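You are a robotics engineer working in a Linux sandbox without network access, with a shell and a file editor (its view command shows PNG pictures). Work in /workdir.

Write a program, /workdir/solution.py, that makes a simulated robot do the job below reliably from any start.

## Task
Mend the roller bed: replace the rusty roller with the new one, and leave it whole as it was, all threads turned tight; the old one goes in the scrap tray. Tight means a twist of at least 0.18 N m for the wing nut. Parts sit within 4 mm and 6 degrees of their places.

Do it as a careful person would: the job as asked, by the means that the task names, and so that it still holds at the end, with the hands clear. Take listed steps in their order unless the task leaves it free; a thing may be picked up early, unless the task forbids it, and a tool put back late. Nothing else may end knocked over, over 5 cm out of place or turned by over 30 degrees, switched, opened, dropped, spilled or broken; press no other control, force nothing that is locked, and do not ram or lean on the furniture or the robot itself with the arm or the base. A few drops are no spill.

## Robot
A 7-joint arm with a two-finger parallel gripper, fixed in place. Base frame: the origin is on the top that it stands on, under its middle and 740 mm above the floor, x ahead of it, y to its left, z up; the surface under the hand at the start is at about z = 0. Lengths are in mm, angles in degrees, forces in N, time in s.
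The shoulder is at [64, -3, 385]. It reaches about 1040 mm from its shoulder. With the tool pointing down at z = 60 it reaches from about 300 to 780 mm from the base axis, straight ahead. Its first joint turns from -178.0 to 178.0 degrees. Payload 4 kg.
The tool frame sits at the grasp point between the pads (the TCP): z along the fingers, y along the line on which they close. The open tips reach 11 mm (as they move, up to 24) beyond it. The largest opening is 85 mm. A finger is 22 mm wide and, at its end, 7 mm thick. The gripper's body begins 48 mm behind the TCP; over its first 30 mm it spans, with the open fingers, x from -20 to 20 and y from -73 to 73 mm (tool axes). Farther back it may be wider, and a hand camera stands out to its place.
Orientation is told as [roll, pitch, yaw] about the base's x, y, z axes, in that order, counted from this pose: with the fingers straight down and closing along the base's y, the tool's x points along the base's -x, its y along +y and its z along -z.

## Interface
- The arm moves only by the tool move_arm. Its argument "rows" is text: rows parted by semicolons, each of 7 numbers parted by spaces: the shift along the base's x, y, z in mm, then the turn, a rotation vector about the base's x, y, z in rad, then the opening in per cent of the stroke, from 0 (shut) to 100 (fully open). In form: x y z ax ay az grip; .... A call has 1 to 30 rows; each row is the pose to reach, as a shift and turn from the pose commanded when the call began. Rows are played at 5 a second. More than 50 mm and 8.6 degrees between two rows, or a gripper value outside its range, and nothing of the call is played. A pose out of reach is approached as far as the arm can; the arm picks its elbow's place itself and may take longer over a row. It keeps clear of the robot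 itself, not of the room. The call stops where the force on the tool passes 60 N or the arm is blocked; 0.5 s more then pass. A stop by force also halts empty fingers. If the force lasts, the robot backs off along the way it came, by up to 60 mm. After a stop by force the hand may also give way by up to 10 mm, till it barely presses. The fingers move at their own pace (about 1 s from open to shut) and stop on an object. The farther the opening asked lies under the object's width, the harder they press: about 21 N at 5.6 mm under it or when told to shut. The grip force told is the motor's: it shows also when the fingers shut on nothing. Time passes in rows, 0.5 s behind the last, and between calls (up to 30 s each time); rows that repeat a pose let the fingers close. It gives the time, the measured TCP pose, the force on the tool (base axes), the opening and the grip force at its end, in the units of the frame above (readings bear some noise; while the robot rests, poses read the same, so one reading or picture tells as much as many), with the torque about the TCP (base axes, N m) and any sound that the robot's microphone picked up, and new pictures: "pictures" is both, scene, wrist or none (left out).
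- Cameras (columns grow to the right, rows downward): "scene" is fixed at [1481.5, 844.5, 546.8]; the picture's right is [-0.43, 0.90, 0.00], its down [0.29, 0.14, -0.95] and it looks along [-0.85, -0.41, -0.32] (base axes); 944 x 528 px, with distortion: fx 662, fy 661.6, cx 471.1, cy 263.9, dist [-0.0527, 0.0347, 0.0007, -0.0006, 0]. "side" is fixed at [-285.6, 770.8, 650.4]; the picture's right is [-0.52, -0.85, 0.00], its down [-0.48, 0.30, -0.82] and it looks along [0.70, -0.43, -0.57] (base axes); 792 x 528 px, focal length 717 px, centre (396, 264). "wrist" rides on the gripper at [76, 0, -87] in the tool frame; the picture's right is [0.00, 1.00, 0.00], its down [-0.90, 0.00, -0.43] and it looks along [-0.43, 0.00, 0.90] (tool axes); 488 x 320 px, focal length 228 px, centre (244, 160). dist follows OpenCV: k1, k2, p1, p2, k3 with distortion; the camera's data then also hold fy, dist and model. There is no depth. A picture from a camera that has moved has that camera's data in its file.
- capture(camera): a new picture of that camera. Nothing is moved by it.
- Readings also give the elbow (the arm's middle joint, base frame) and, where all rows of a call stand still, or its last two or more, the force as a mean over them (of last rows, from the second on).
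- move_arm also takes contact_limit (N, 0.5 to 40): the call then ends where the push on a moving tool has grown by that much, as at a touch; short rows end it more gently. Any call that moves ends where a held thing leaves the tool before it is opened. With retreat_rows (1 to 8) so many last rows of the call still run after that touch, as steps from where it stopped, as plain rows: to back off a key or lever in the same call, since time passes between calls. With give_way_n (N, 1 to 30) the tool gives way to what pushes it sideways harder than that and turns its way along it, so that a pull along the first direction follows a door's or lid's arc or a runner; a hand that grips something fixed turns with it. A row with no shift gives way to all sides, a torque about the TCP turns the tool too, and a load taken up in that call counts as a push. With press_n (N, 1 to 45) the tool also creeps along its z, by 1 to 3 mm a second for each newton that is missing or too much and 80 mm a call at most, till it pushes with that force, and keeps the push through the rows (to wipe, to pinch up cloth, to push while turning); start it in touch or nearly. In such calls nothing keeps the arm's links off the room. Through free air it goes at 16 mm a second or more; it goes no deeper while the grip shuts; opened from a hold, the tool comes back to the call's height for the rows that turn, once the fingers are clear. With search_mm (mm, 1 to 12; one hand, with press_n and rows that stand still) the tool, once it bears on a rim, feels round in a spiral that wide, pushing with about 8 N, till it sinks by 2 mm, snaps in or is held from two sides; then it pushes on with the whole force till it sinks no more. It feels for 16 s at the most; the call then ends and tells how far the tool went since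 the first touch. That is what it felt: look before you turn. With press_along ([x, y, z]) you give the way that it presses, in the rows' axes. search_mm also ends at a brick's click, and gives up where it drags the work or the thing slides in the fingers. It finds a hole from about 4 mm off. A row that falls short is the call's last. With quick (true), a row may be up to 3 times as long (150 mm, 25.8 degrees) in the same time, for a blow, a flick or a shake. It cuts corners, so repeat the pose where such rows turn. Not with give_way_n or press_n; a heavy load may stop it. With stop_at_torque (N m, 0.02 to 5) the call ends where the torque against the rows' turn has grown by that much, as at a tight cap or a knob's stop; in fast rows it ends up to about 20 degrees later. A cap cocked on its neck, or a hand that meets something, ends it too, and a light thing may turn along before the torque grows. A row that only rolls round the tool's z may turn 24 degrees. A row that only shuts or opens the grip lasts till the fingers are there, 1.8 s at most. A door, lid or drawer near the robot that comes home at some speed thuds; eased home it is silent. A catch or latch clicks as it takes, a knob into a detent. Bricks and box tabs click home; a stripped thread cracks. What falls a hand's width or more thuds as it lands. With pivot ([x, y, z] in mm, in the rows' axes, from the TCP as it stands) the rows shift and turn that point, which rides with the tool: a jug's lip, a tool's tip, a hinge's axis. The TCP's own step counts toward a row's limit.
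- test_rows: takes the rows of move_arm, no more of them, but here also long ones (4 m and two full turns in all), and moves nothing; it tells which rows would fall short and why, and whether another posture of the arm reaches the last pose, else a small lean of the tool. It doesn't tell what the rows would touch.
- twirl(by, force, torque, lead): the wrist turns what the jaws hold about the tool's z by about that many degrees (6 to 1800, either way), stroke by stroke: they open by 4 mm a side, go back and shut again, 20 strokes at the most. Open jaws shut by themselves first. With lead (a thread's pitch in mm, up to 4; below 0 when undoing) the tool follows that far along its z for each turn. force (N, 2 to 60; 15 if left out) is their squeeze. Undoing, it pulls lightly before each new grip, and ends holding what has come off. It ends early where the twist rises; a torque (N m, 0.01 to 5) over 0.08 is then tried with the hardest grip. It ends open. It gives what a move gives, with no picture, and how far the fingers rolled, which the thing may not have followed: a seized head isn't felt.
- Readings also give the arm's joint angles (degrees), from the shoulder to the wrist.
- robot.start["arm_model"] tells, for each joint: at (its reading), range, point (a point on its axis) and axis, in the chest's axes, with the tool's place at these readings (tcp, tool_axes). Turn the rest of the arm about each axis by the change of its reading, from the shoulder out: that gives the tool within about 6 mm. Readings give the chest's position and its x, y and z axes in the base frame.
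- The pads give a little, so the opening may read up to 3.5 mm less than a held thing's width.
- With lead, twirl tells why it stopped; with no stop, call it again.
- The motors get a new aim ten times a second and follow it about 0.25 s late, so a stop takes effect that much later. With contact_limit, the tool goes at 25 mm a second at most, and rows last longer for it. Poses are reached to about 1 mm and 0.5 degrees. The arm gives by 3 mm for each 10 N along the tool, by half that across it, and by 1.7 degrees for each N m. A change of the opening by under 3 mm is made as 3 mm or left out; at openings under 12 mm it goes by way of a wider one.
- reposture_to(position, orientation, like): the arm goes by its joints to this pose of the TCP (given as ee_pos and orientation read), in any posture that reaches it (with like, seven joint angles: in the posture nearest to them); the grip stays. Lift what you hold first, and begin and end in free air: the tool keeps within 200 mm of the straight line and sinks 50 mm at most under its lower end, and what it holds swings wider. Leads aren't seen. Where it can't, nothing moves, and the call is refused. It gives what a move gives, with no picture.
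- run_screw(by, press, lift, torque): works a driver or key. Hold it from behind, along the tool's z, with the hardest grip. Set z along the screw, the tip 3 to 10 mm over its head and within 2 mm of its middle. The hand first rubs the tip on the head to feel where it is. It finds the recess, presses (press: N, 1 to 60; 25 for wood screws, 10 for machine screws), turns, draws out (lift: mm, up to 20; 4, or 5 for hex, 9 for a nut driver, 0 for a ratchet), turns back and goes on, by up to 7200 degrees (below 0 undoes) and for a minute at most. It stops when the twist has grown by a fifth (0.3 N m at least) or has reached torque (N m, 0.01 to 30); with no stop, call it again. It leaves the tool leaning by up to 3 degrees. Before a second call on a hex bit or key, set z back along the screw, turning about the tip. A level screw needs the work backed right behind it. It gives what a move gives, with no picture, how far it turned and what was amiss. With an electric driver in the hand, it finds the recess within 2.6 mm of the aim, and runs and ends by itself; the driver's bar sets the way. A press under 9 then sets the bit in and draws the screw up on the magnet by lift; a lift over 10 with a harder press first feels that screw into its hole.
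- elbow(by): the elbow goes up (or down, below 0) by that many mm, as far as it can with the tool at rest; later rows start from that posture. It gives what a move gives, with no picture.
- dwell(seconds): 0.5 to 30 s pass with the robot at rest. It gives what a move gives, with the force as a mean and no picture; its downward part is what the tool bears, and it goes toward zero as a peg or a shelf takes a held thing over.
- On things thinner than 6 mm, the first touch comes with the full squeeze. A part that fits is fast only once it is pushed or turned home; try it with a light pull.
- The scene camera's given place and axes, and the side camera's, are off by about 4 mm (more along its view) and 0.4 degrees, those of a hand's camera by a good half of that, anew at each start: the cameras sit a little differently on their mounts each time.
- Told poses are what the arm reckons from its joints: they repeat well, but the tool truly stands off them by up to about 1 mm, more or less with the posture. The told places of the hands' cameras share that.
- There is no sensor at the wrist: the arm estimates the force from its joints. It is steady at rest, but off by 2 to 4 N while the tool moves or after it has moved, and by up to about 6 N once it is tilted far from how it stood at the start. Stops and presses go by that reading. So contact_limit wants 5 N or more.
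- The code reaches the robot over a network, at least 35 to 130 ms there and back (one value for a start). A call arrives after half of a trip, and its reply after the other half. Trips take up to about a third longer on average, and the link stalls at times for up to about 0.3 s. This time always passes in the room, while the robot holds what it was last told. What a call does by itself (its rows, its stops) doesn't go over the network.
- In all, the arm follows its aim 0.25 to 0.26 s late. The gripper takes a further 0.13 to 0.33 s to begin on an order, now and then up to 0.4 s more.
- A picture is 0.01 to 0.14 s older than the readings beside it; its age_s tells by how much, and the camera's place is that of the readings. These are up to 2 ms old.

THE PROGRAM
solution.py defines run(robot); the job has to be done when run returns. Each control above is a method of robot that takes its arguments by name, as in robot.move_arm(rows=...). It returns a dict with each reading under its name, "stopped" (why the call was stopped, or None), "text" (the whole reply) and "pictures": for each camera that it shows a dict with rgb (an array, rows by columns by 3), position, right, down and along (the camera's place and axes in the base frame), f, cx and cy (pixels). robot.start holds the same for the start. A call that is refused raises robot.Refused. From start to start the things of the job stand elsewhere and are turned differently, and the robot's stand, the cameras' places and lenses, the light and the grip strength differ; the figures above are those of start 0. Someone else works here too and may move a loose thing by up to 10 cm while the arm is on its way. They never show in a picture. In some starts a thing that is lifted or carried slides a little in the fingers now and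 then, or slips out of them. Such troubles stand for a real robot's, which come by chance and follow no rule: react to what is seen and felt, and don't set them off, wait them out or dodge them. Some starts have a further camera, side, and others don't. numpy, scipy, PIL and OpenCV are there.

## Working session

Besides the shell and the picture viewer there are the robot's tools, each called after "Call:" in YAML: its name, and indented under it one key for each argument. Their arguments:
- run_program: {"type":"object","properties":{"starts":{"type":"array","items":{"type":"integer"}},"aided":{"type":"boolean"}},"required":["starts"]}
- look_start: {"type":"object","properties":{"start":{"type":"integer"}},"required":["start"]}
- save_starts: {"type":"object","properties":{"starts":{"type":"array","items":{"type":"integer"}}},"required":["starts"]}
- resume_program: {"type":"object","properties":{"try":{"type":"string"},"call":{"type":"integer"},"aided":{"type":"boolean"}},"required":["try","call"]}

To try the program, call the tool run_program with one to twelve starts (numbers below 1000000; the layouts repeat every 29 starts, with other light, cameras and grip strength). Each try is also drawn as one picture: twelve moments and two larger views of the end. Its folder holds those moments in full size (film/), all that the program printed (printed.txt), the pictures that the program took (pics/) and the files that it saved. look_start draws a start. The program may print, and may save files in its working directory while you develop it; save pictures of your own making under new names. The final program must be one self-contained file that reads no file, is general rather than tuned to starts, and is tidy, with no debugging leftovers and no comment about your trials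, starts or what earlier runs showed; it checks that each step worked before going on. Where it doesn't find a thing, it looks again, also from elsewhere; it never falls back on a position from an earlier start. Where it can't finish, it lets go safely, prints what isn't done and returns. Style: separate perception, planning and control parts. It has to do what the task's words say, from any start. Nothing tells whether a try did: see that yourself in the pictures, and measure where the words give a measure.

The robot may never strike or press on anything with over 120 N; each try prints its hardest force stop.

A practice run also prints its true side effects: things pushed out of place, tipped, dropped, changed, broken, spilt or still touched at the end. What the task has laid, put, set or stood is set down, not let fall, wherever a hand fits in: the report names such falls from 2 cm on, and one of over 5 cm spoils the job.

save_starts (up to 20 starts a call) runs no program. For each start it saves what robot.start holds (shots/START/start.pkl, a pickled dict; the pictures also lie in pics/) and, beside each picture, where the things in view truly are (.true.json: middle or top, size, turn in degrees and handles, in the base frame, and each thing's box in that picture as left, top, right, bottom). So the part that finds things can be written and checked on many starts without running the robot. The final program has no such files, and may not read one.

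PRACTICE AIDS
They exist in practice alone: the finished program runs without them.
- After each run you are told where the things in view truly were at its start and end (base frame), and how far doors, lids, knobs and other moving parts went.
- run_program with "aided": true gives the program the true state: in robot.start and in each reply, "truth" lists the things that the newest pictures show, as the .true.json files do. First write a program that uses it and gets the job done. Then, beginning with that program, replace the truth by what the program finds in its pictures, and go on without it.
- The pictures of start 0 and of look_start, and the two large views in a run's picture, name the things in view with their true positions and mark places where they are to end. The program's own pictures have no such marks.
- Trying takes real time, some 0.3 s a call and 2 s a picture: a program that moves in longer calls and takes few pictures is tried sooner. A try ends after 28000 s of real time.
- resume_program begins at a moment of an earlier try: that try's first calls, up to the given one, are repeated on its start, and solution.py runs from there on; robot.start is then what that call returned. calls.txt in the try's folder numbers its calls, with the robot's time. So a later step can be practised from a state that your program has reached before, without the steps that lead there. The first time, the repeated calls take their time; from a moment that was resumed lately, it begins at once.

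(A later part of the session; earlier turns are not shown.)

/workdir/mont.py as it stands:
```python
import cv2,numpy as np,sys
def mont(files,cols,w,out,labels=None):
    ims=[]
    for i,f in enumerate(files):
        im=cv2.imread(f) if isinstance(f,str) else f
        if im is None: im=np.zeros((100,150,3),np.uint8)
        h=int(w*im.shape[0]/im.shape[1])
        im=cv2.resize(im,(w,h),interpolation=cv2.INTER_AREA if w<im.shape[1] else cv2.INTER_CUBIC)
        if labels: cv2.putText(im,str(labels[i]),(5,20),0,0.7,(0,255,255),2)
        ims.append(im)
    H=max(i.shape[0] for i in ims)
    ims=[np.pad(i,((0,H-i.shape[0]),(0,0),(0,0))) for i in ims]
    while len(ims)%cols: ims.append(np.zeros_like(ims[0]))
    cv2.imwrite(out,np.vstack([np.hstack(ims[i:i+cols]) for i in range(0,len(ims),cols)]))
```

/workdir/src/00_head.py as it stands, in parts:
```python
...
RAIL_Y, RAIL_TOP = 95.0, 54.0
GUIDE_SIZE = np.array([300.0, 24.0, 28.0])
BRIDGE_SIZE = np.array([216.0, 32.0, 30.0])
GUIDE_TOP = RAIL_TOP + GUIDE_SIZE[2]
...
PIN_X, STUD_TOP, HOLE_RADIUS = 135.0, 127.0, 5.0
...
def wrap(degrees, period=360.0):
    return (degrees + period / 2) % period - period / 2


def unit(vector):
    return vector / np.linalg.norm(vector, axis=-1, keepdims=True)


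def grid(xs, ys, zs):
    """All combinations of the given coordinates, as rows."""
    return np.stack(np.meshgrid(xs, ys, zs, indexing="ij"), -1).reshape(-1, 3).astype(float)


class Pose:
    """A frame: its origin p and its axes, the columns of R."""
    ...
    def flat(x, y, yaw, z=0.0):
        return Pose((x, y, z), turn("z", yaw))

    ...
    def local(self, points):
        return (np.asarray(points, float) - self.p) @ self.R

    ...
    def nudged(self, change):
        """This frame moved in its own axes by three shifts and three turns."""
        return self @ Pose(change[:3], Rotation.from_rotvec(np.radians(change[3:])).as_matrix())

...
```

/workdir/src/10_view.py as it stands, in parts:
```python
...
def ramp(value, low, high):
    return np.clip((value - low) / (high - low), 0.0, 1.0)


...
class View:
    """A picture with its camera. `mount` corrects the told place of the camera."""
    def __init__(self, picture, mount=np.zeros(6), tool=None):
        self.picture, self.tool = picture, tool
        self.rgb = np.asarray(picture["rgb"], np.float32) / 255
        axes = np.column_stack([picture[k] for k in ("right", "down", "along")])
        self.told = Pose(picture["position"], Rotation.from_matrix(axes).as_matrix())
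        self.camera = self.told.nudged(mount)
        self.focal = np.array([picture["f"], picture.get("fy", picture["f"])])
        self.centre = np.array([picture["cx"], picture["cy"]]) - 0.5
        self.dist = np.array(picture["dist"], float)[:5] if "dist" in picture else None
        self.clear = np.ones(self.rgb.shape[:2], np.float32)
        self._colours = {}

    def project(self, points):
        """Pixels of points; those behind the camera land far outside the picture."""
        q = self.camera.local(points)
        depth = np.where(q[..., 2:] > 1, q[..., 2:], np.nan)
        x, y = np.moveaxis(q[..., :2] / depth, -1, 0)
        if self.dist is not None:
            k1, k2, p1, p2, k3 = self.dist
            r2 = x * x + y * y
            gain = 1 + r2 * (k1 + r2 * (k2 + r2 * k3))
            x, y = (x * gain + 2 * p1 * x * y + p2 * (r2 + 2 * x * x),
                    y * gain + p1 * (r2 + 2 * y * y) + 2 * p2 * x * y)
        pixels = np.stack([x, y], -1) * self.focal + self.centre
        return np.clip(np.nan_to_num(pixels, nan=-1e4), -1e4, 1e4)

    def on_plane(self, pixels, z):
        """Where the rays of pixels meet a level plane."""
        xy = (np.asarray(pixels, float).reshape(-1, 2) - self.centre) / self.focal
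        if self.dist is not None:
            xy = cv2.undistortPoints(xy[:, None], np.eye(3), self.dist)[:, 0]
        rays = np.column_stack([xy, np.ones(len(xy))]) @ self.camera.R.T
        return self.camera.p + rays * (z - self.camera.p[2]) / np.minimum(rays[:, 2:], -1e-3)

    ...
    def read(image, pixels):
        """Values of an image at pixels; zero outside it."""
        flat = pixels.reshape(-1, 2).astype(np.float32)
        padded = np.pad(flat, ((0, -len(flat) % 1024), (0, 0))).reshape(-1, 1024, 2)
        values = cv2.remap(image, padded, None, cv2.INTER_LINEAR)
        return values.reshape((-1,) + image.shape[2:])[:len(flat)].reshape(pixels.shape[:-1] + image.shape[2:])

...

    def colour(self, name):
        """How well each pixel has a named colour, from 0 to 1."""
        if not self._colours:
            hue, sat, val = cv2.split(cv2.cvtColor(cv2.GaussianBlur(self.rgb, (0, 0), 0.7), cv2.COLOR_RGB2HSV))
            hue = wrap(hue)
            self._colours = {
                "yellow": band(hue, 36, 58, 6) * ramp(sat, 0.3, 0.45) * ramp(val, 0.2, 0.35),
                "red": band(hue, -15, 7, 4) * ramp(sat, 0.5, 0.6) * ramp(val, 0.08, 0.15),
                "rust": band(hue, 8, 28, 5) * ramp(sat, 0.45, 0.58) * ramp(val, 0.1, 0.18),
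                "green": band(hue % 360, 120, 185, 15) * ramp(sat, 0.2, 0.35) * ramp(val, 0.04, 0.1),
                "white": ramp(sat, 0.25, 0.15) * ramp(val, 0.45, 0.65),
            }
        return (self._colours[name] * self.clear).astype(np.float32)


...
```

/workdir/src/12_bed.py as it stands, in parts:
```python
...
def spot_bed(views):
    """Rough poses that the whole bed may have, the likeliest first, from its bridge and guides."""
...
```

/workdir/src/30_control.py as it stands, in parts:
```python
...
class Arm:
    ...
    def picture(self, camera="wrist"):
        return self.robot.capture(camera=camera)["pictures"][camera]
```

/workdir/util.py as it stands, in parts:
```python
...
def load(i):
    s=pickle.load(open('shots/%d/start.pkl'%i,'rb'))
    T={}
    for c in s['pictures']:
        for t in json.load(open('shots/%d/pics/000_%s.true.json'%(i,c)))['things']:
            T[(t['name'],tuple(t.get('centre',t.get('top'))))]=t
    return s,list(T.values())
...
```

View /workdir/start0/pics/000_scene.png

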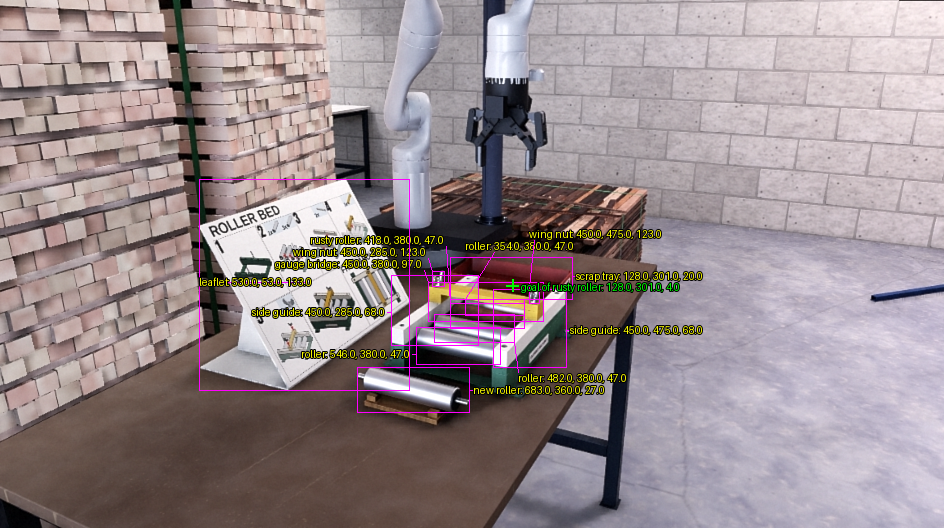

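```bash
cd /workdir && python3 -c "
import pickle,cv2,mont
ims=[]
for r in ['014_start8']:
    d=pickle.load(open('runs/%s/survey.pkl'%r,'rb'))
    for x in d['data']:
        ims.append(x['pic']['rgb'][...,::-1].copy())
mont.mont(ims,3,600,'v/a.png',list(range(8)))
"
```

```text
(no output)
```

View /workdir/v/a.png

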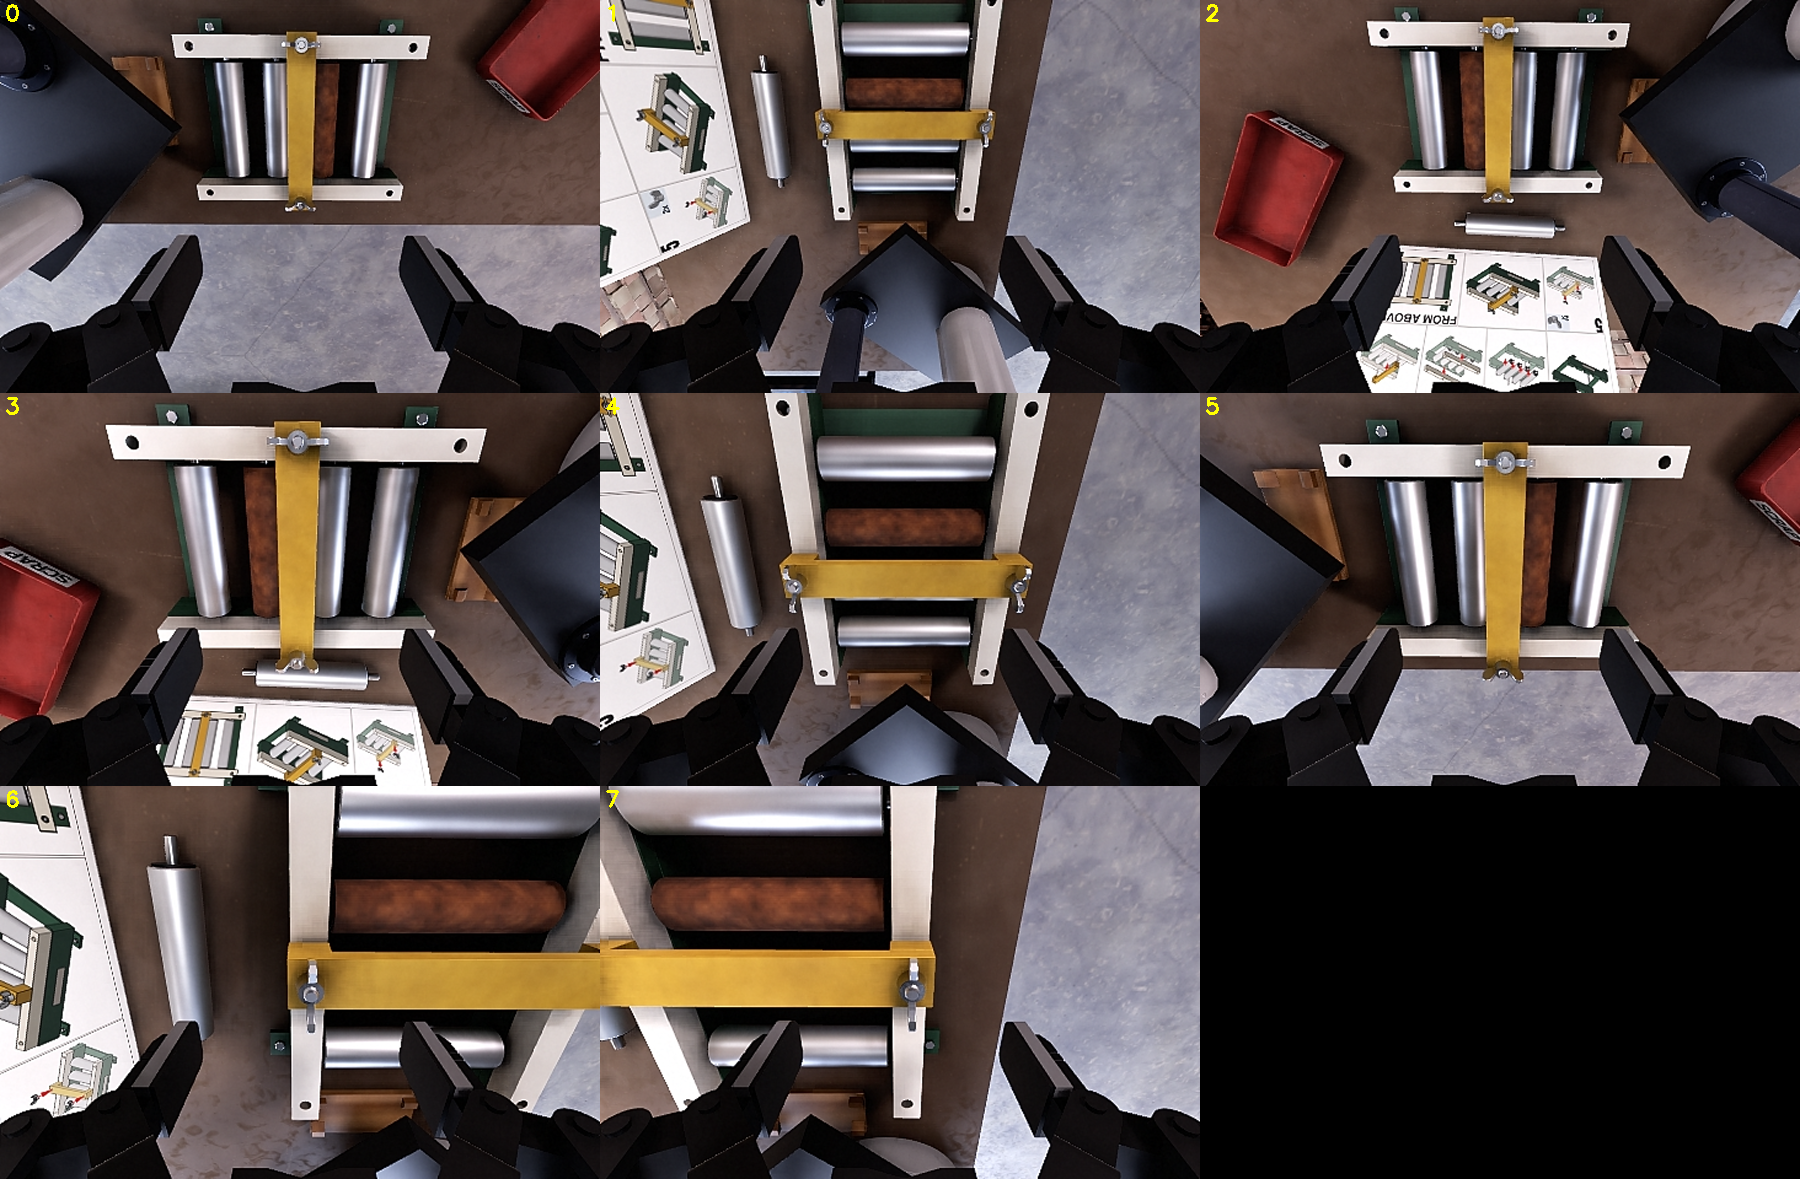

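```bash
cd /workdir && ls runs/008_start0/pics | tr '\n' ' ' | head -c 1500; echo; ls runs/010_start0/pics | tr '\n' ' ' | head -c 600; echo; cat runs/008_start0/pics/320_wrist.json | head -c 900; ls runs/008_start0; python3 -c "
import mont,glob
f=['runs/008_start0/pics/%d_wrist.png'%i for i in (264,270,284,312,320,322)]
mont.mont(f,3,600,'v/a.png',[x[-13:-10] for x in f])
"
```

```text
249_wrist.json 249_wrist.png 253_wrist.json 253_wrist.png 254_wrist.json 254_wrist.png 261_wrist.json 261_wrist.png 262_wrist.json 262_wrist.png 264_wrist.json 264_wrist.png 265_wrist.json 265_wrist.png 266_wrist.json 266_wrist.png 267_wrist.json 267_wrist.png 270_wrist.json 270_wrist.png 272_wrist.json 272_wrist.png 275_wrist.json 275_wrist.png 276_wrist.json 276_wrist.png 284_wrist.json 284_wrist.png 285_wrist.json 285_wrist.png 287_wrist.json 287_wrist.png 290_wrist.json 290_wrist.png 298_wrist.json 298_wrist.png 299_wrist.json 299_wrist.png 301_wrist.json 301_wrist.png 304_wrist.json 304_wrist.png 312_wrist.json 312_wrist.png 313_wrist.json 313_wrist.png 315_wrist.json 315_wrist.png 320_wrist.json 320_wrist.png 322_wrist.json 322_wrist.png 323_wrist.json 323_wrist.png 329_wrist.json 329_wrist.png 330_wrist.json 330_wrist.png 332_wrist.json 332_wrist.png 
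323_wrist.json 323_wrist.png 326_wrist.json 326_wrist.png 329_wrist.json 329_wrist.png 332_wrist.json 332_wrist.png 335_wrist.json 335_wrist.png 340_wrist.json 340_wrist.png 346_wrist.json 346_wrist.png 347_wrist.json 347_wrist.png 349_wrist.json 349_wrist.png 352_wrist.json 352_wrist.png 360_wrist.json 360_wrist.png 369_wrist.json 369_wrist.png 377_wrist.json 377_wrist.png 384_wrist.json 384_wrist.png 390_wrist.json 390_wrist.png 396_wrist.json 396_wrist.png 403_wrist.json 403_wrist.png 409_wrist.json 409_wrist.png 415_wrist.json 415_wrist.png 422_wrist.json 422_wrist.png 424_wrist.json 424_w
{"position": [316.4, 369.2, 147.2], "right": [-0.3898, -0.9208, -0.004], "down": [-0.8312, 0.3499, 0.432], "along": [-0.3965, 0.1719, -0.9018], "f": 228.1, "cx": 244.0, "cy": 160.0, "age_s": 0.042}calls.txt
film
film.png
pics
printed.txt
solution.py
```

View /workdir/v/a.png

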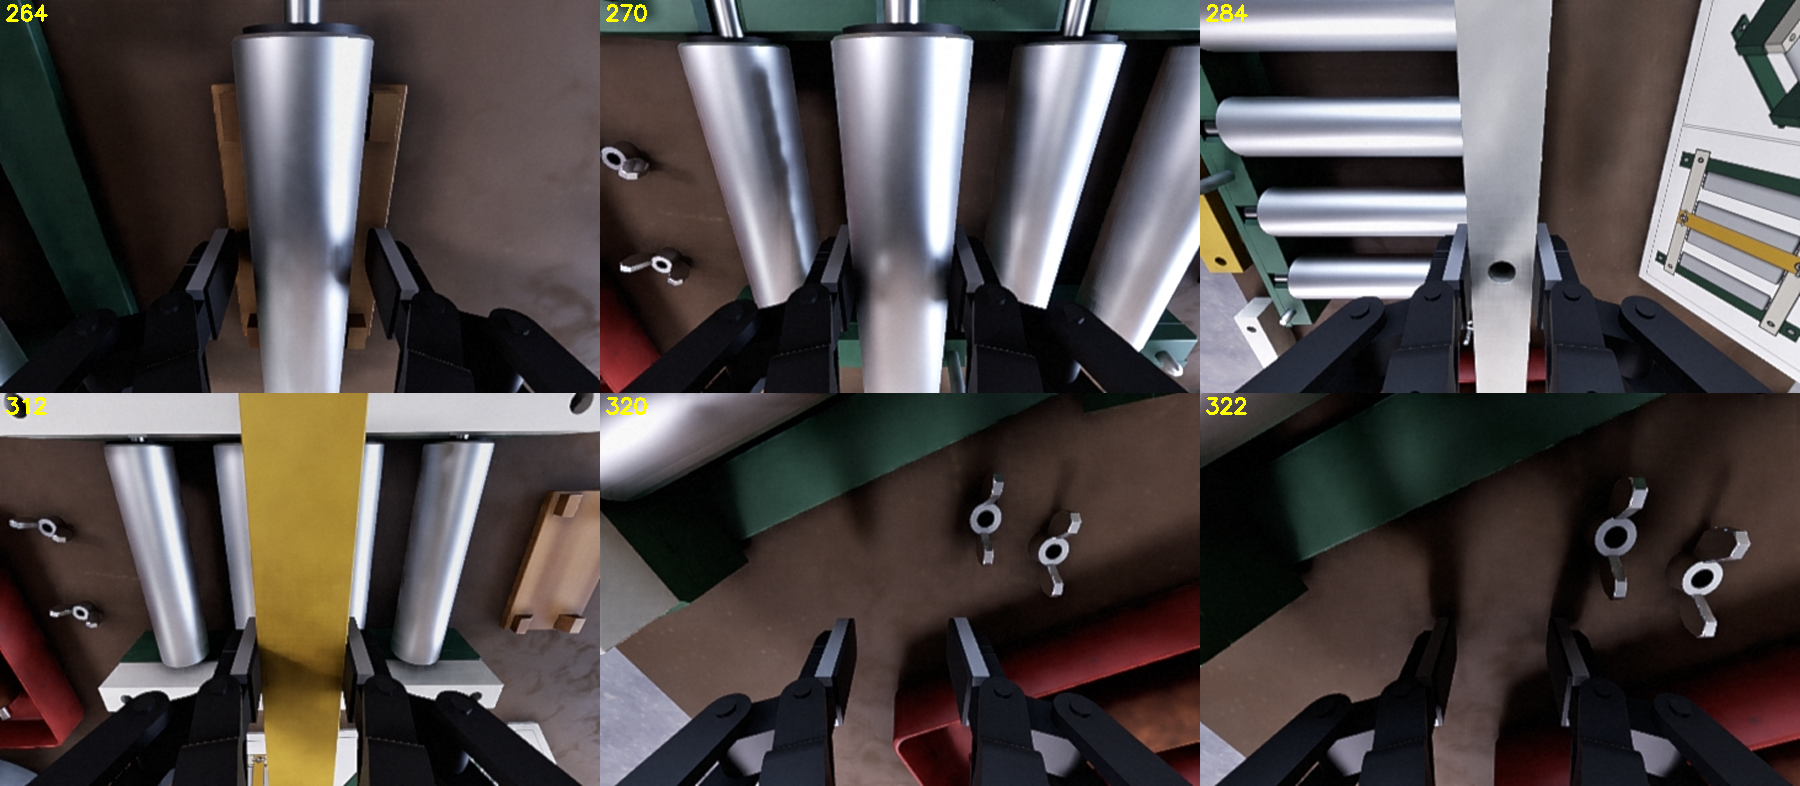

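```bash
cd /workdir && python3 -c "
import mont,cv2
def c(f,x0,y0,w,h): return cv2.imread(f)[y0:y0+h,x0:x0+w]
ims=[c('runs/008_start0/pics/322_wrist.png',300,55,160,150),c('runs/008_start0/pics/320_wrist.png',280,50,130,122)]
for i in (323,329,332,340): ims.append(c('runs/010_start0/pics/%d_wrist.png'%i,180,150,130,122))
mont.mont(ims,3,560,'v/a.png')
"; sed -n '318,345p' runs/010_start0/calls.txt | cut -c1-200; cat runs/010_start0/printed.txt | head -20 | cut -c1-220
```

```text
318 528.3 s move_arm
319 531.5 s move_arm
320 531.6 s capture
321 532.6 s move_arm
322 533.4 s move_arm
323 535.6 s move_arm
324 538.7 s move_arm
325 539.5 s move_arm
326 541.3 s move_arm
327 545.8 s move_arm
328 545.9 s capture
329 547.3 s move_arm
330 550.5 s move_arm
331 551.5 s move_arm
332 553.2 s move_arm
333 556.5 s move_arm
334 556.6 s capture
335 558.2 s move_arm
336 561.3 s move_arm
337 562.1 s move_arm
338 563.9 s move_arm
339 567.9 s move_arm
340 568.0 s capture
341 569.5 s move_arm
342 572.5 s move_arm
343 573.3 s move_arm
344 574.9 s move_arm
345 578.1 s move_arm
[245.8 399.9 170.4] [246.0, 400.0, 11.0]
[245.9 400.2 140.3] [246.0, 400.0, 11.0]
[245.5 400.5 109.7] [246.0, 400.0, 11.0]
[245.5 401.1  85.4] [273.0, 346.0, 11.0]
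[273.7 345.2  59.4] [273.0, 346.0, 11.0]
nut t 491.8 p [273.2, 345.6, 26.0] o [0.0, 0.0, 158.0] F [-0.6, -0.2, -1.0] T [0.13, 0.13, 0.13] w 16.7 20.9 j7 -38.2 stop None
    wing nut [([450.0, 475.0, 137.0], -1.0, 0), ([245.0, 320.0, 11.0], 157.0, 0)]
set t 503.0 p [449.4, 474.9, 145.7] o [0.0, -0.4, -0.2] F [-0.4, -0.8, 0.3] T [0.22, 0.18, 0.22] w 16.7 20.6 j7 119.0 stop stopped in row 1: the force on the tool changed by as much as was asked; the commanded pose now l
    wing nut [([450.0, 475.0, 130.0], -1.0, 0), ([245.0, 320.0, 11.0], 157.0, 0)]
press t 504.1 p [449.4, 474.9, 145.6] o [0.0, -0.4, -0.2] F [-0.7, -1.3, 2.6] T [0.19, 0.19, 0.21] w 16.7 20.8 j7 119.0 stop None
turn 0 t 507.3 p [450.2, 474.9, 145.0] o [0.0, 0.0, -180.0] F [0.6, -0.2, 1.3] T [0.35, -0.04, 0.07] w 16.7 21.1 j7 -23.3 stop None
    wing nut [([450.0, 475.0, 130.0], -180.0, 0), ([245.0, 320.0, 11.0], 157.0, 0)]
   pull [0.  0.  0.1] [1.2, 0.6, -2.9]
turn 1 t 519.1 p [450.0, 474.9, 143.7] o [-0.3, 0.2, 179.8] F [0.5, -0.2, -1.0] T [-0.02, 0.08, 0.05] w 16.7 20.8 j7 -29.5 stop None
    wing nut [([450.0, 475.0, 129.0], 1.0, 0), ([245.0, 320.0, 11.0], 157.0, 0)]
   pull [0.1 0.  0. ] [2.4, 1.4, -7.8]
turn 2 t 531.5 p [449.8, 475.0, 143.5] o [-0.2, 0.2, 179.3] F [-1.9, -4.9, -1.3] T [0.34, 0.25, 0.13] w 16.7 20.5 j7 -28.0 stop None
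    wing nut [([450.0, 475.0, 129.0], -179.0, 0), ([245.0, 320.0, 11.0], 157.0, 0)]
   pull [0. 0. 0.] [-0.7, -3.0, -10.3]
turn 3 t 545.8 p [450.0, 475.0, 143.2] o [0.0, -0.1, 179.5] F [1.1, -1.2, -1.1] T [0.31, 0.31, -0.12] w 16.7 20.8 j7 -30.6 stop None
```

View /workdir/v/a.png

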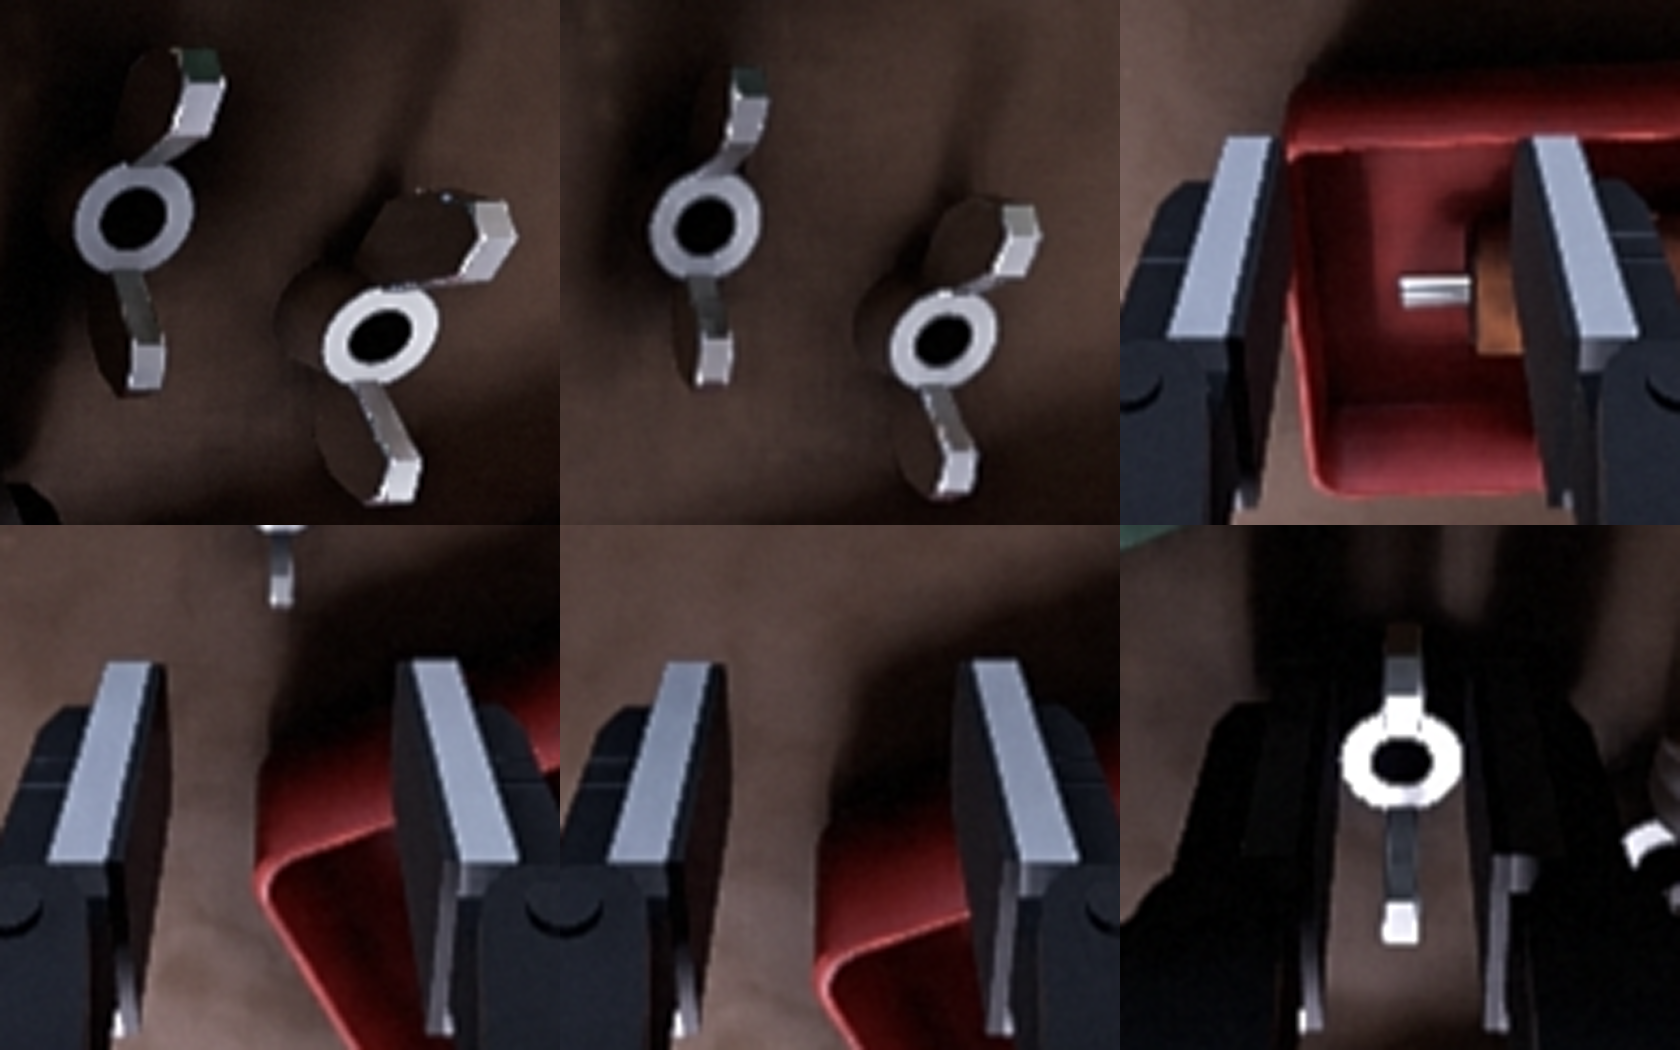

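```bash
cd /workdir
cat > src/11_fit.py <<'E'

# ======================================================================================
# Perception: fitting a thing's edges to pictures
# ======================================================================================

class Edges:
    """Points on the border of a patch that shows in one tone, with the border's run and outward way."""

    def __init__(self, tone, points, runs, outs):
        self.tone, self.points = tone, np.asarray(points, float)
        self.runs = np.broadcast_to(runs, self.points.shape).astype(float)
        self.outs = np.broadcast_to(outs, self.points.shape).astype(float)

    def only(self, keep):
        return Edges(self.tone, self.points[keep], self.runs[keep], self.outs[keep])

    def moved(self, pose):
        return Edges(self.tone, pose(self.points), self.runs @ pose.R.T, self.outs @ pose.R.T)

    def facing_away(self, eye):
        """The part whose side face is hidden from the eye, so that the border is a clean one."""
        return self.only(np.sum(unit(eye - self.points) * self.outs, 1) < 0.03)


def rectangle(tone, length, width, z):
    xs = np.linspace(-1, 1, int(length / 5)) * (length / 2 - 3)
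    ys = np.linspace(-1, 1, int(width / 2.5)) * (width / 2 - 3)
    sides, ends = grid(xs, [-width / 2, width / 2], [z]), grid([-length / 2, length / 2], ys, [z])
    outs = np.r_[np.sign(sides) * (0, 1, 0), np.sign(ends) * (1, 0, 0)]
    return Edges(tone, np.r_[sides, ends], np.cross((0, 0, 1), outs), outs)


def circle(tone, centre, radius, hollow=False, count=16):
    angles = np.arange(count) * 2 * np.pi / count
    rays = np.column_stack([np.cos(angles), np.sin(angles), 0 * angles])
    return Edges(tone, centre + radius * rays, np.cross((0, 0, 1), rays), -rays if hollow else rays)


def match_edges(view, pose, edges, span):
    """For the edge points in sight: the points, where the picture's edge lies, its normal and its strength."""
    seen = edges.moved(pose)
    pixels = view.project(seen.points)
    run = view.project(seen.points + 0.5 * seen.runs) - pixels
    run /= np.linalg.norm(run, axis=1, keepdims=True) + 1e-9
    normal = run[:, ::-1] * (1, -1)
    normal *= np.sign(np.sum(normal * (view.project(seen.points + 0.5 * seen.outs) - pixels), 1))[:, None]
    keep = np.min([view.read(view.clear, pixels + k * normal) for k in (-2, 2)], 0) > 0.99
    pixels, run, normal = pixels[keep], run[keep], normal[keep]
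    steps = np.arange(-span - 1, span + 1.1, 0.5)
    lines = pixels[:, None] + steps[:, None] * normal[:, None]
    profile = np.mean([view.read(view.tone(edges.tone), lines + k * run[:, None]) for k in (-0.7, 0, 0.7)], 0)
    fall, steps = profile[:, :-2] - profile[:, 2:], steps[1:-1]
    peak = 1 + np.argmax((fall * np.exp(-0.5 * (steps / span) ** 2))[:, 1:-1], 1)
    before, top, after = (fall[np.arange(len(peak)), peak + k] for k in (-1, 0, 1))
    offset = steps[peak] + np.clip(0.25 * (after - before) / np.maximum(2 * top - before - after, 1e-6), -0.5, 0.5)
    return edges.points[keep], pixels + offset[:, None] * normal, normal, ramp(top, 0.015, 0.08)


def fit_edges(views, outline, pose, slack, spans=(8, 4, 2), mount_slack=None):
    """Refine a pose, and on request the camera mount that the views share, by the thing's edges.

    `outline(eye)` gives the thing's Edges; the slacks are the expected errors along and about each axis.
    Returns the pose and the share of the outline in sight that the pictures bear out.
    """
    scale = np.r_[slack, np.zeros(6) if mount_slack is None else mount_slack]
    free, state, mount = np.flatnonzero(scale), np.zeros(12), views[0].mount

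    def apply(values):
        for view in views if mount_slack is not None else ():
            view.set_mount(mount + values[6:])
        return pose.nudged(values[:6])

    def misses(values):
        at = apply(values)
        return np.concatenate([np.sum((view.project(at(points)) - found) * normal, 1)
                               for view, (points, found, normal, _) in matches])

    for span in spans:
        at = apply(state)
        matches = [(view, match_edges(view, at, edges, span))
                   for view in views for edges in outline(at.local(view.camera.p)) if len(edges.points)]
        strength = np.concatenate([match[3] for _, match in matches] + [[]])
        if len(strength) < 12:
            return at, 0.0
        for tolerance in (span / 2, span / 4, span / 4):
            miss = misses(state)
            slopes = np.column_stack([(misses(state + 0.01 * np.eye(12)[i]) - miss) / 0.01 for i in free])
            weighted = slopes.T * strength / (1 + (miss / tolerance) ** 2) ** 2
            prior = scale[free] ** -2.0
            state[free] -= np.linalg.solve(weighted @ slopes + np.diag(prior), weighted @ miss + prior * state[free])
    borne_out = (np.abs(misses(state)) < 1.2) & (strength > 0.25)
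    return apply(state), float(borne_out.mean())
E
python3 - <<'E'
import re
s=open('/workdir/src/10_view.py').read()
s=s.replace('''        self.camera = self.told.nudged(mount)
''','''        self.set_mount(mount)
''')
s=s.replace('''    def project(self, points):''','''    def set_mount(self, mount):
        self.mount, self.camera = mount, self.told.nudged(mount)

    def project(self, points):''')
s=s.replace('''        self._colours = {}

    def set''','''        self._colours, self._tones = {}, {}

    def set''')
s=s.replace('''    def colour(self, name):''','''    def tone(self, name):
        """A grey picture in which things of one kind stand out bright."""
        if name not in self._tones:
            mix = {"white": (0.1, 0.3, 0.6), "yellow": (0.5, 0.5, -1.0), "steel": (-0.6, 0.3, 1.0),
                   "rust": (1.0, -0.6, -0.4), "red": (1.0, -0.7, -0.3)}[name]
            self._tones[name] = self.rgb @ np.float32(mix)
        return self._tones[name]

    def colour(self, name):''')
s=s.replace('''        padded = np.pad(flat, ((0, -len(flat) % 1024), (0, 0)))''','''        padded = np.pad(flat, ((0, 1024 - len(flat) % 1024), (0, 0)))''')
open('/workdir/src/10_view.py','w').write(s)
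E
cat >> src/12_bed.py <<'E'


def guide_outline(eye):
    length, width, height = GUIDE_SIZE
    holes = [circle("white", (x, 0, height), GUIDE_HOLES[x != 0], hollow=True) for x in (-PIN_X, 0, PIN_X)]
    return [rectangle("white", length, width, height).facing_away(eye)] + holes


def bridge_outline(eye):
    length, width, height = BRIDGE_SIZE
    holes = [circle("yellow", (x, 0, height), BRIDGE_HOLE, hollow=True) for x in (-RAIL_Y, RAIL_Y)]
    return [rectangle("yellow", length, width, height).facing_away(eye)] + holes


def bed_outline(eye):
    """The edges of the whole bed that its nuts and bridge leave free."""
    seat = Pose.flat(0, 0, 90, GUIDE_TOP)
    outline = [bridge_outline(seat.local(eye))[0].moved(seat)]
    for y in (-RAIL_Y, RAIL_Y):
        seat = Pose((0, y, RAIL_TOP))
        outline += [edges.only(np.abs(edges.points[:, 0]) > 35).moved(seat) for edges in guide_outline(seat.local(eye))]
    return outline
E
sed -i 's/^PIN_X, STUD_TOP, HOLE_RADIUS = .*/PIN_X, STUD_TOP = 135.0, 127.0\nGUIDE_HOLES, BRIDGE_HOLE = (5.0, 5.0), 5.0/' src/00_head.py
cat > lib.py <<'E'
import glob,pickle,numpy as np,cv2,time,util,mont
exec(''.join(open(f).read() for f in sorted(glob.glob('/workdir/src/*.py'))),globals())
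def surveys():
    for f in sorted(glob.glob('/workdir/runs/01[34]_start*/survey.pkl')):
        yield int(f.split('start')[1].split('/')[0]),pickle.load(open(f,'rb'))
def tr(T,name): return [t for t in T if t['name']==name]
def draw(view,pose,outline,k=2,col=(0,0,255),im=None):
    if im is None: im=cv2.resize(np.asarray(view.picture['rgb'])[...,::-1].copy(),None,fx=k,fy=k,interpolation=cv2.INTER_CUBIC)
    for e in outline(pose.local(view.camera.p)):
        for u in view.project(pose(e.points)):
            cv2.circle(im,tuple(np.round(((u+.5)*k-.5)*16).astype(int).tolist()),12,col,-1,cv2.LINE_AA,4)
    return im
E
cat > t2.py <<'E'
from lib import *
np.set_printoptions(precision=2,suppress=True,linewidth=200)
for i,S in surveys():
    T=util.load(i)[1]; b=tr(T,'gauge bridge')[0]
    vs=[View(d['pic']) for d in S['data']]
    t0=time.time()
    r=spot_bed(vs[:1])[0]
    r1,q1=fit_edges(vs[:1],bed_outline,r,(10,10,0,0,0,5))
    out=[]
    for sel in ([0,1,2],[0,1,2,3,4,5],range(8),[3,4,5]):
        for v in vs: v.set_mount(np.zeros(6))
        p,q=fit_edges([vs[k] for k in sel],bed_outline,r1,(5,5,1,.2,.2,2),mount_slack=(2.5,2.5,2.5,.3,.3,.3))
        out.append(np.r_[p.p-(*b['centre'][:2],0),wrap(p.yaw-b['yaw'],180),q])
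        if len(sel)==8: m=vs[0].mount; im=[draw(vs[k],p,bed_outline) for k in (0,4,6)]
    print(i,(r.p[:2]-b['centre'][:2]).round(0),(r1.p[:2]-b['centre'][:2]).round(1),*out,m,round(time.time()-t0,1))
mont.mont(im,2,900,'v/a.png')
E
python3 t2.py
```

```text
19 [-6.  6.] [-1.5  0.2] [ 0.97 -0.34  0.09 -0.03  0.83] [ 0.86 -0.46 -0.03  0.07  0.78] [ 0.79 -0.36 -0.07 -0.19  0.78] [ 0.7  -0.61 -0.05  0.01  0.73] [ 1.24  2.34  0.72  0.01 -0.02  0.13] 1.1
9 [-1. -6.] [-1.  1.] [-1.09 -0.57  0.   -0.23  0.85] [-0.98 -0.48 -0.08 -0.23  0.8 ] [-0.84 -0.45 -0.11 -0.1   0.8 ] [-0.9  -0.42 -0.11 -0.26  0.75] [ 0.61 -1.75 -1.35 -0.08 -0.04 -0.22] 1.0
10 [ 5. 10.] [1.2 2.7] [ 0.33  0.57 -0.08 -0.    0.86] [ 0.36  0.52 -0.06 -0.14  0.8 ] [ 0.28  0.37 -0.12  0.08  0.8 ] [ 0.37  0.47 -0.11 -0.13  0.74] [-0.24  1.79 -0.39 -0.08  0.15 -0.07] 1.1
12 [-4. -6.] [0.7 0.8] [-0.21  0.09 -0.07 -0.18  0.84] [-0.64  0.   -0.07 -0.09  0.79] [-0.54  0.01 -0.2  -0.04  0.8 ] [-0.77 -0.07 -0.11 -0.07  0.74] [ 0.89 -0.39 -1.04 -0.04  0.05 -0.12] 1.1
15 [ 3. -2.] [-0.5 -1.8] [-0.99  0.54 -0.22  0.21  0.86] [-0.95  0.55 -0.24  0.26  0.8 ] [-0.85  0.59 -0.26  0.04  0.81] [-0.92  0.54 -0.23  0.13  0.75] [ 0.94 -0.52 -1.86  0.1   0.04  0.14] 1.0
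17 [-6. -0.] [ 1.6 -0.6] [ 1.28 -0.61 -0.29 -0.12  0.86] [ 1.12 -0.55 -0.31 -0.01  0.8 ] [ 1.12 -0.43 -0.32 -0.09  0.82] [ 0.96 -0.53 -0.33 -0.05  0.75] [ 1.39 -0.53 -2.91 -0.19 -0.21 -0.13] 1.0
2 [ 1. -5.] [ 0.3 -2.2] [ 1.16 -0.02 -0.11  0.08  0.84] [ 0.97  0.04 -0.18  0.12  0.78] [ 0.99 -0.06 -0.18  0.13  0.78] [ 0.85  0.06 -0.19  0.11  0.72] [ 1.81  1.83 -0.45 -0.09 -0.08 -0.09] 1.1
20 [ 7. -5.] [0.7 1.9] [-0.58  1.01  0.09 -0.08  0.83] [-0.45  0.97  0.01 -0.15  0.79] [-0.29  1.   -0.03  0.07  0.77] [-0.35  0.99 -0.03 -0.23  0.75] [-2.31 -0.75 -0.41 -0.06  0.16 -0.13] 1.1
21 [3. 8.] [0.2 1.2] [-0.98 -0.34  0.06  0.12  0.82] [-1.08 -0.44 -0.14  0.14  0.76] [-0.88 -0.61 -0.2   0.04  0.77] [-1.02 -0.63 -0.2   0.1   0.72] [ 1.29  2.63 -0.16  0.09 -0.14  0.01] 1.1
23 [-3. -2.] [1.8 2.1] [-0.88  1.07 -0.23 -0.25  0.85] [-0.9   1.01 -0.26 -0.31  0.82] [-0.83  1.03 -0.41 -0.21  0.81] [-0.96  0.95 -0.28 -0.15  0.79] [ 1.39 -1.66 -2.35  0.02 -0.09 -0.11] 1.1
24 [ 2. -2.] [2.1 5.1] [ 0.22  1.17 -0.1  -0.09  0.86] [ 0.22  1.   -0.14 -0.1   0.81] [ 0.26  0.96 -0.17  0.02  0.82] [ 0.22  0.9  -0.11 -0.05  0.77] [ 1.64 -2.23 -1.7   0.18  0.1  -0.14] 1.0
8 [-8.  8.] [-2.4  2.8] [ 0.61  0.24  0.16 -0.2   0.87] [ 0.46  0.22  0.13 -0.23  0.82] [ 0.56  0.25  0.09 -0.06  0.82] [ 0.45  0.25  0.09 -0.14  0.77] [-1.2   2.    1.88 -0.19  0.23 -0.05] 1.1
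```

View /workdir/v/a.png

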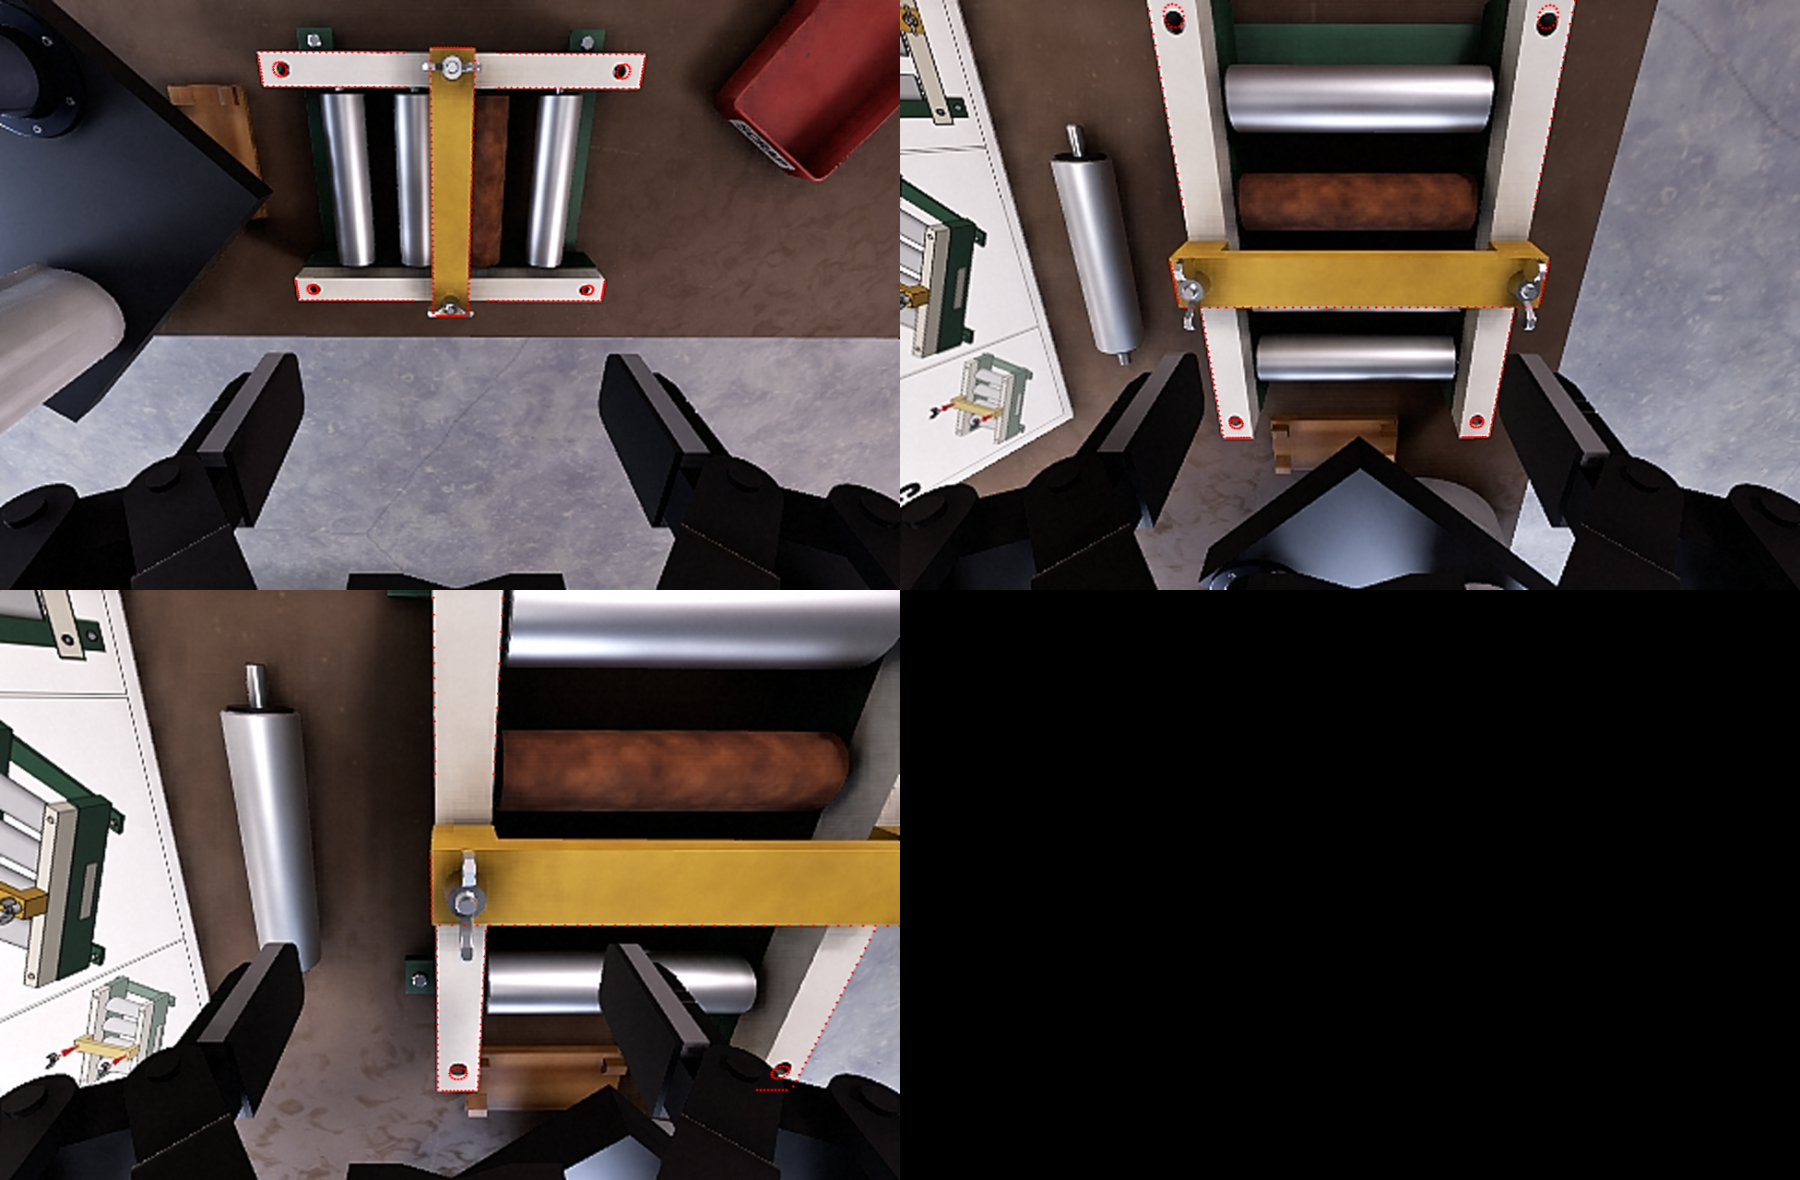

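```bash
cd /workdir && cat > t3.py <<'E'
from lib import *
np.set_printoptions(precision=2,suppress=True,linewidth=200)
acc={}
for i,S in surveys():
    vs=[View(d['pic']) for d in S['data']]
    r=spot_bed(vs[:1])[0]
    r1,q1=fit_edges(vs[:1],bed_outline,r,(10,10,0,0,0,5))
    p,q=fit_edges(vs,bed_outline,r1,(5,5,1,.2,.2,2),mount_slack=(2.5,2.5,2.5,.3,.3,.3))
    for k,v in enumerate(vs):
        for j,e in enumerate(bed_outline(p.local(v.camera.p))):
            if not len(e.points): continue
            P,F,N,W=match_edges(v,p,e,3)
            if not len(P): continue
            X=v.on_plane(F,p(P)[0,2]); d=p.local(X)-P
            for P_,d_,w in zip(P,d,W):
                if w<.8: continue
                if j==0: key=('bridge side',abs(d_[0])) if abs(abs(P_[0])-16)<.01 else ('bridge end',0); val=d_[0]*np.sign(P_[0]) if key[0]=='bridge side' else d_[1]*np.sign(P_[1]); key=key[0]
                elif j in(1,5):
                    if abs(abs(P_[0])-150)<.01: key='gend'; val=d_[0]*np.sign(P_[0])
                    else: key='gout' if abs(P_[1])>95 else 'gin'; val=d_[1]*np.sign(P_[1])*(1 if key=='gout' else -1)
                else:
                    c=np.array([135*np.sign(P_[0]),95*np.sign(P_[1]),82]); u=(P_-c)/5
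                    key='hole out' if u[0]*np.sign(c[0])>.7 else 'hole in' if u[0]*np.sign(c[0])<-.7 else 'hole side'; val=d_@u
                acc.setdefault((key,k//3),[]).append(val)
for k in sorted(acc): a=np.array(acc[k]); print(k,len(a),np.percentile(a,[25,50,75]))
E
python3 t3.py
```

```text
('bridge end', 0) 472 [0.11 0.28 0.57]
('bridge end', 1) 365 [-0.01  0.14  0.36]
('bridge end', 2) 263 [0.02 0.19 0.38]
('bridge side', 0) 2258 [-0.1   0.11  0.41]
('bridge side', 1) 2287 [-0.19  0.04  0.27]
('bridge side', 2) 877 [-0.47 -0.05  0.28]
('gend', 0) 1098 [-0.07  0.21  0.53]
('gend', 1) 1043 [-0.25  0.04  0.33]
('gend', 2) 253 [-0.76 -0.18  0.23]
('gin', 0) 853 [0.13 0.46 0.87]
('gin', 1) 1101 [0.12 0.3  0.52]
('gin', 2) 897 [-0.08  0.09  0.25]
('gout', 0) 3257 [0.05 0.24 0.55]
('gout', 1) 2991 [-0.11  0.08  0.25]
('gout', 2) 1358 [-0.18  0.08  0.33]
('hole in', 0) 690 [1.32 1.81 2.28]
('hole in', 1) 535 [1.66 2.2  2.69]
('hole in', 2) 213 [1.94 2.58 2.93]
('hole out', 0) 642 [-3.77 -3.33 -2.95]
('hole out', 1) 600 [-3.3  -2.93 -2.61]
('hole out', 2) 177 [-3.65 -3.15 -2.7 ]
('hole side', 0) 809 [-2.06 -1.22 -0.21]
('hole side', 1) 688 [-1.88 -1.06  0.13]
('hole side', 2) 225 [-1.79 -1.03  0.32]
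```

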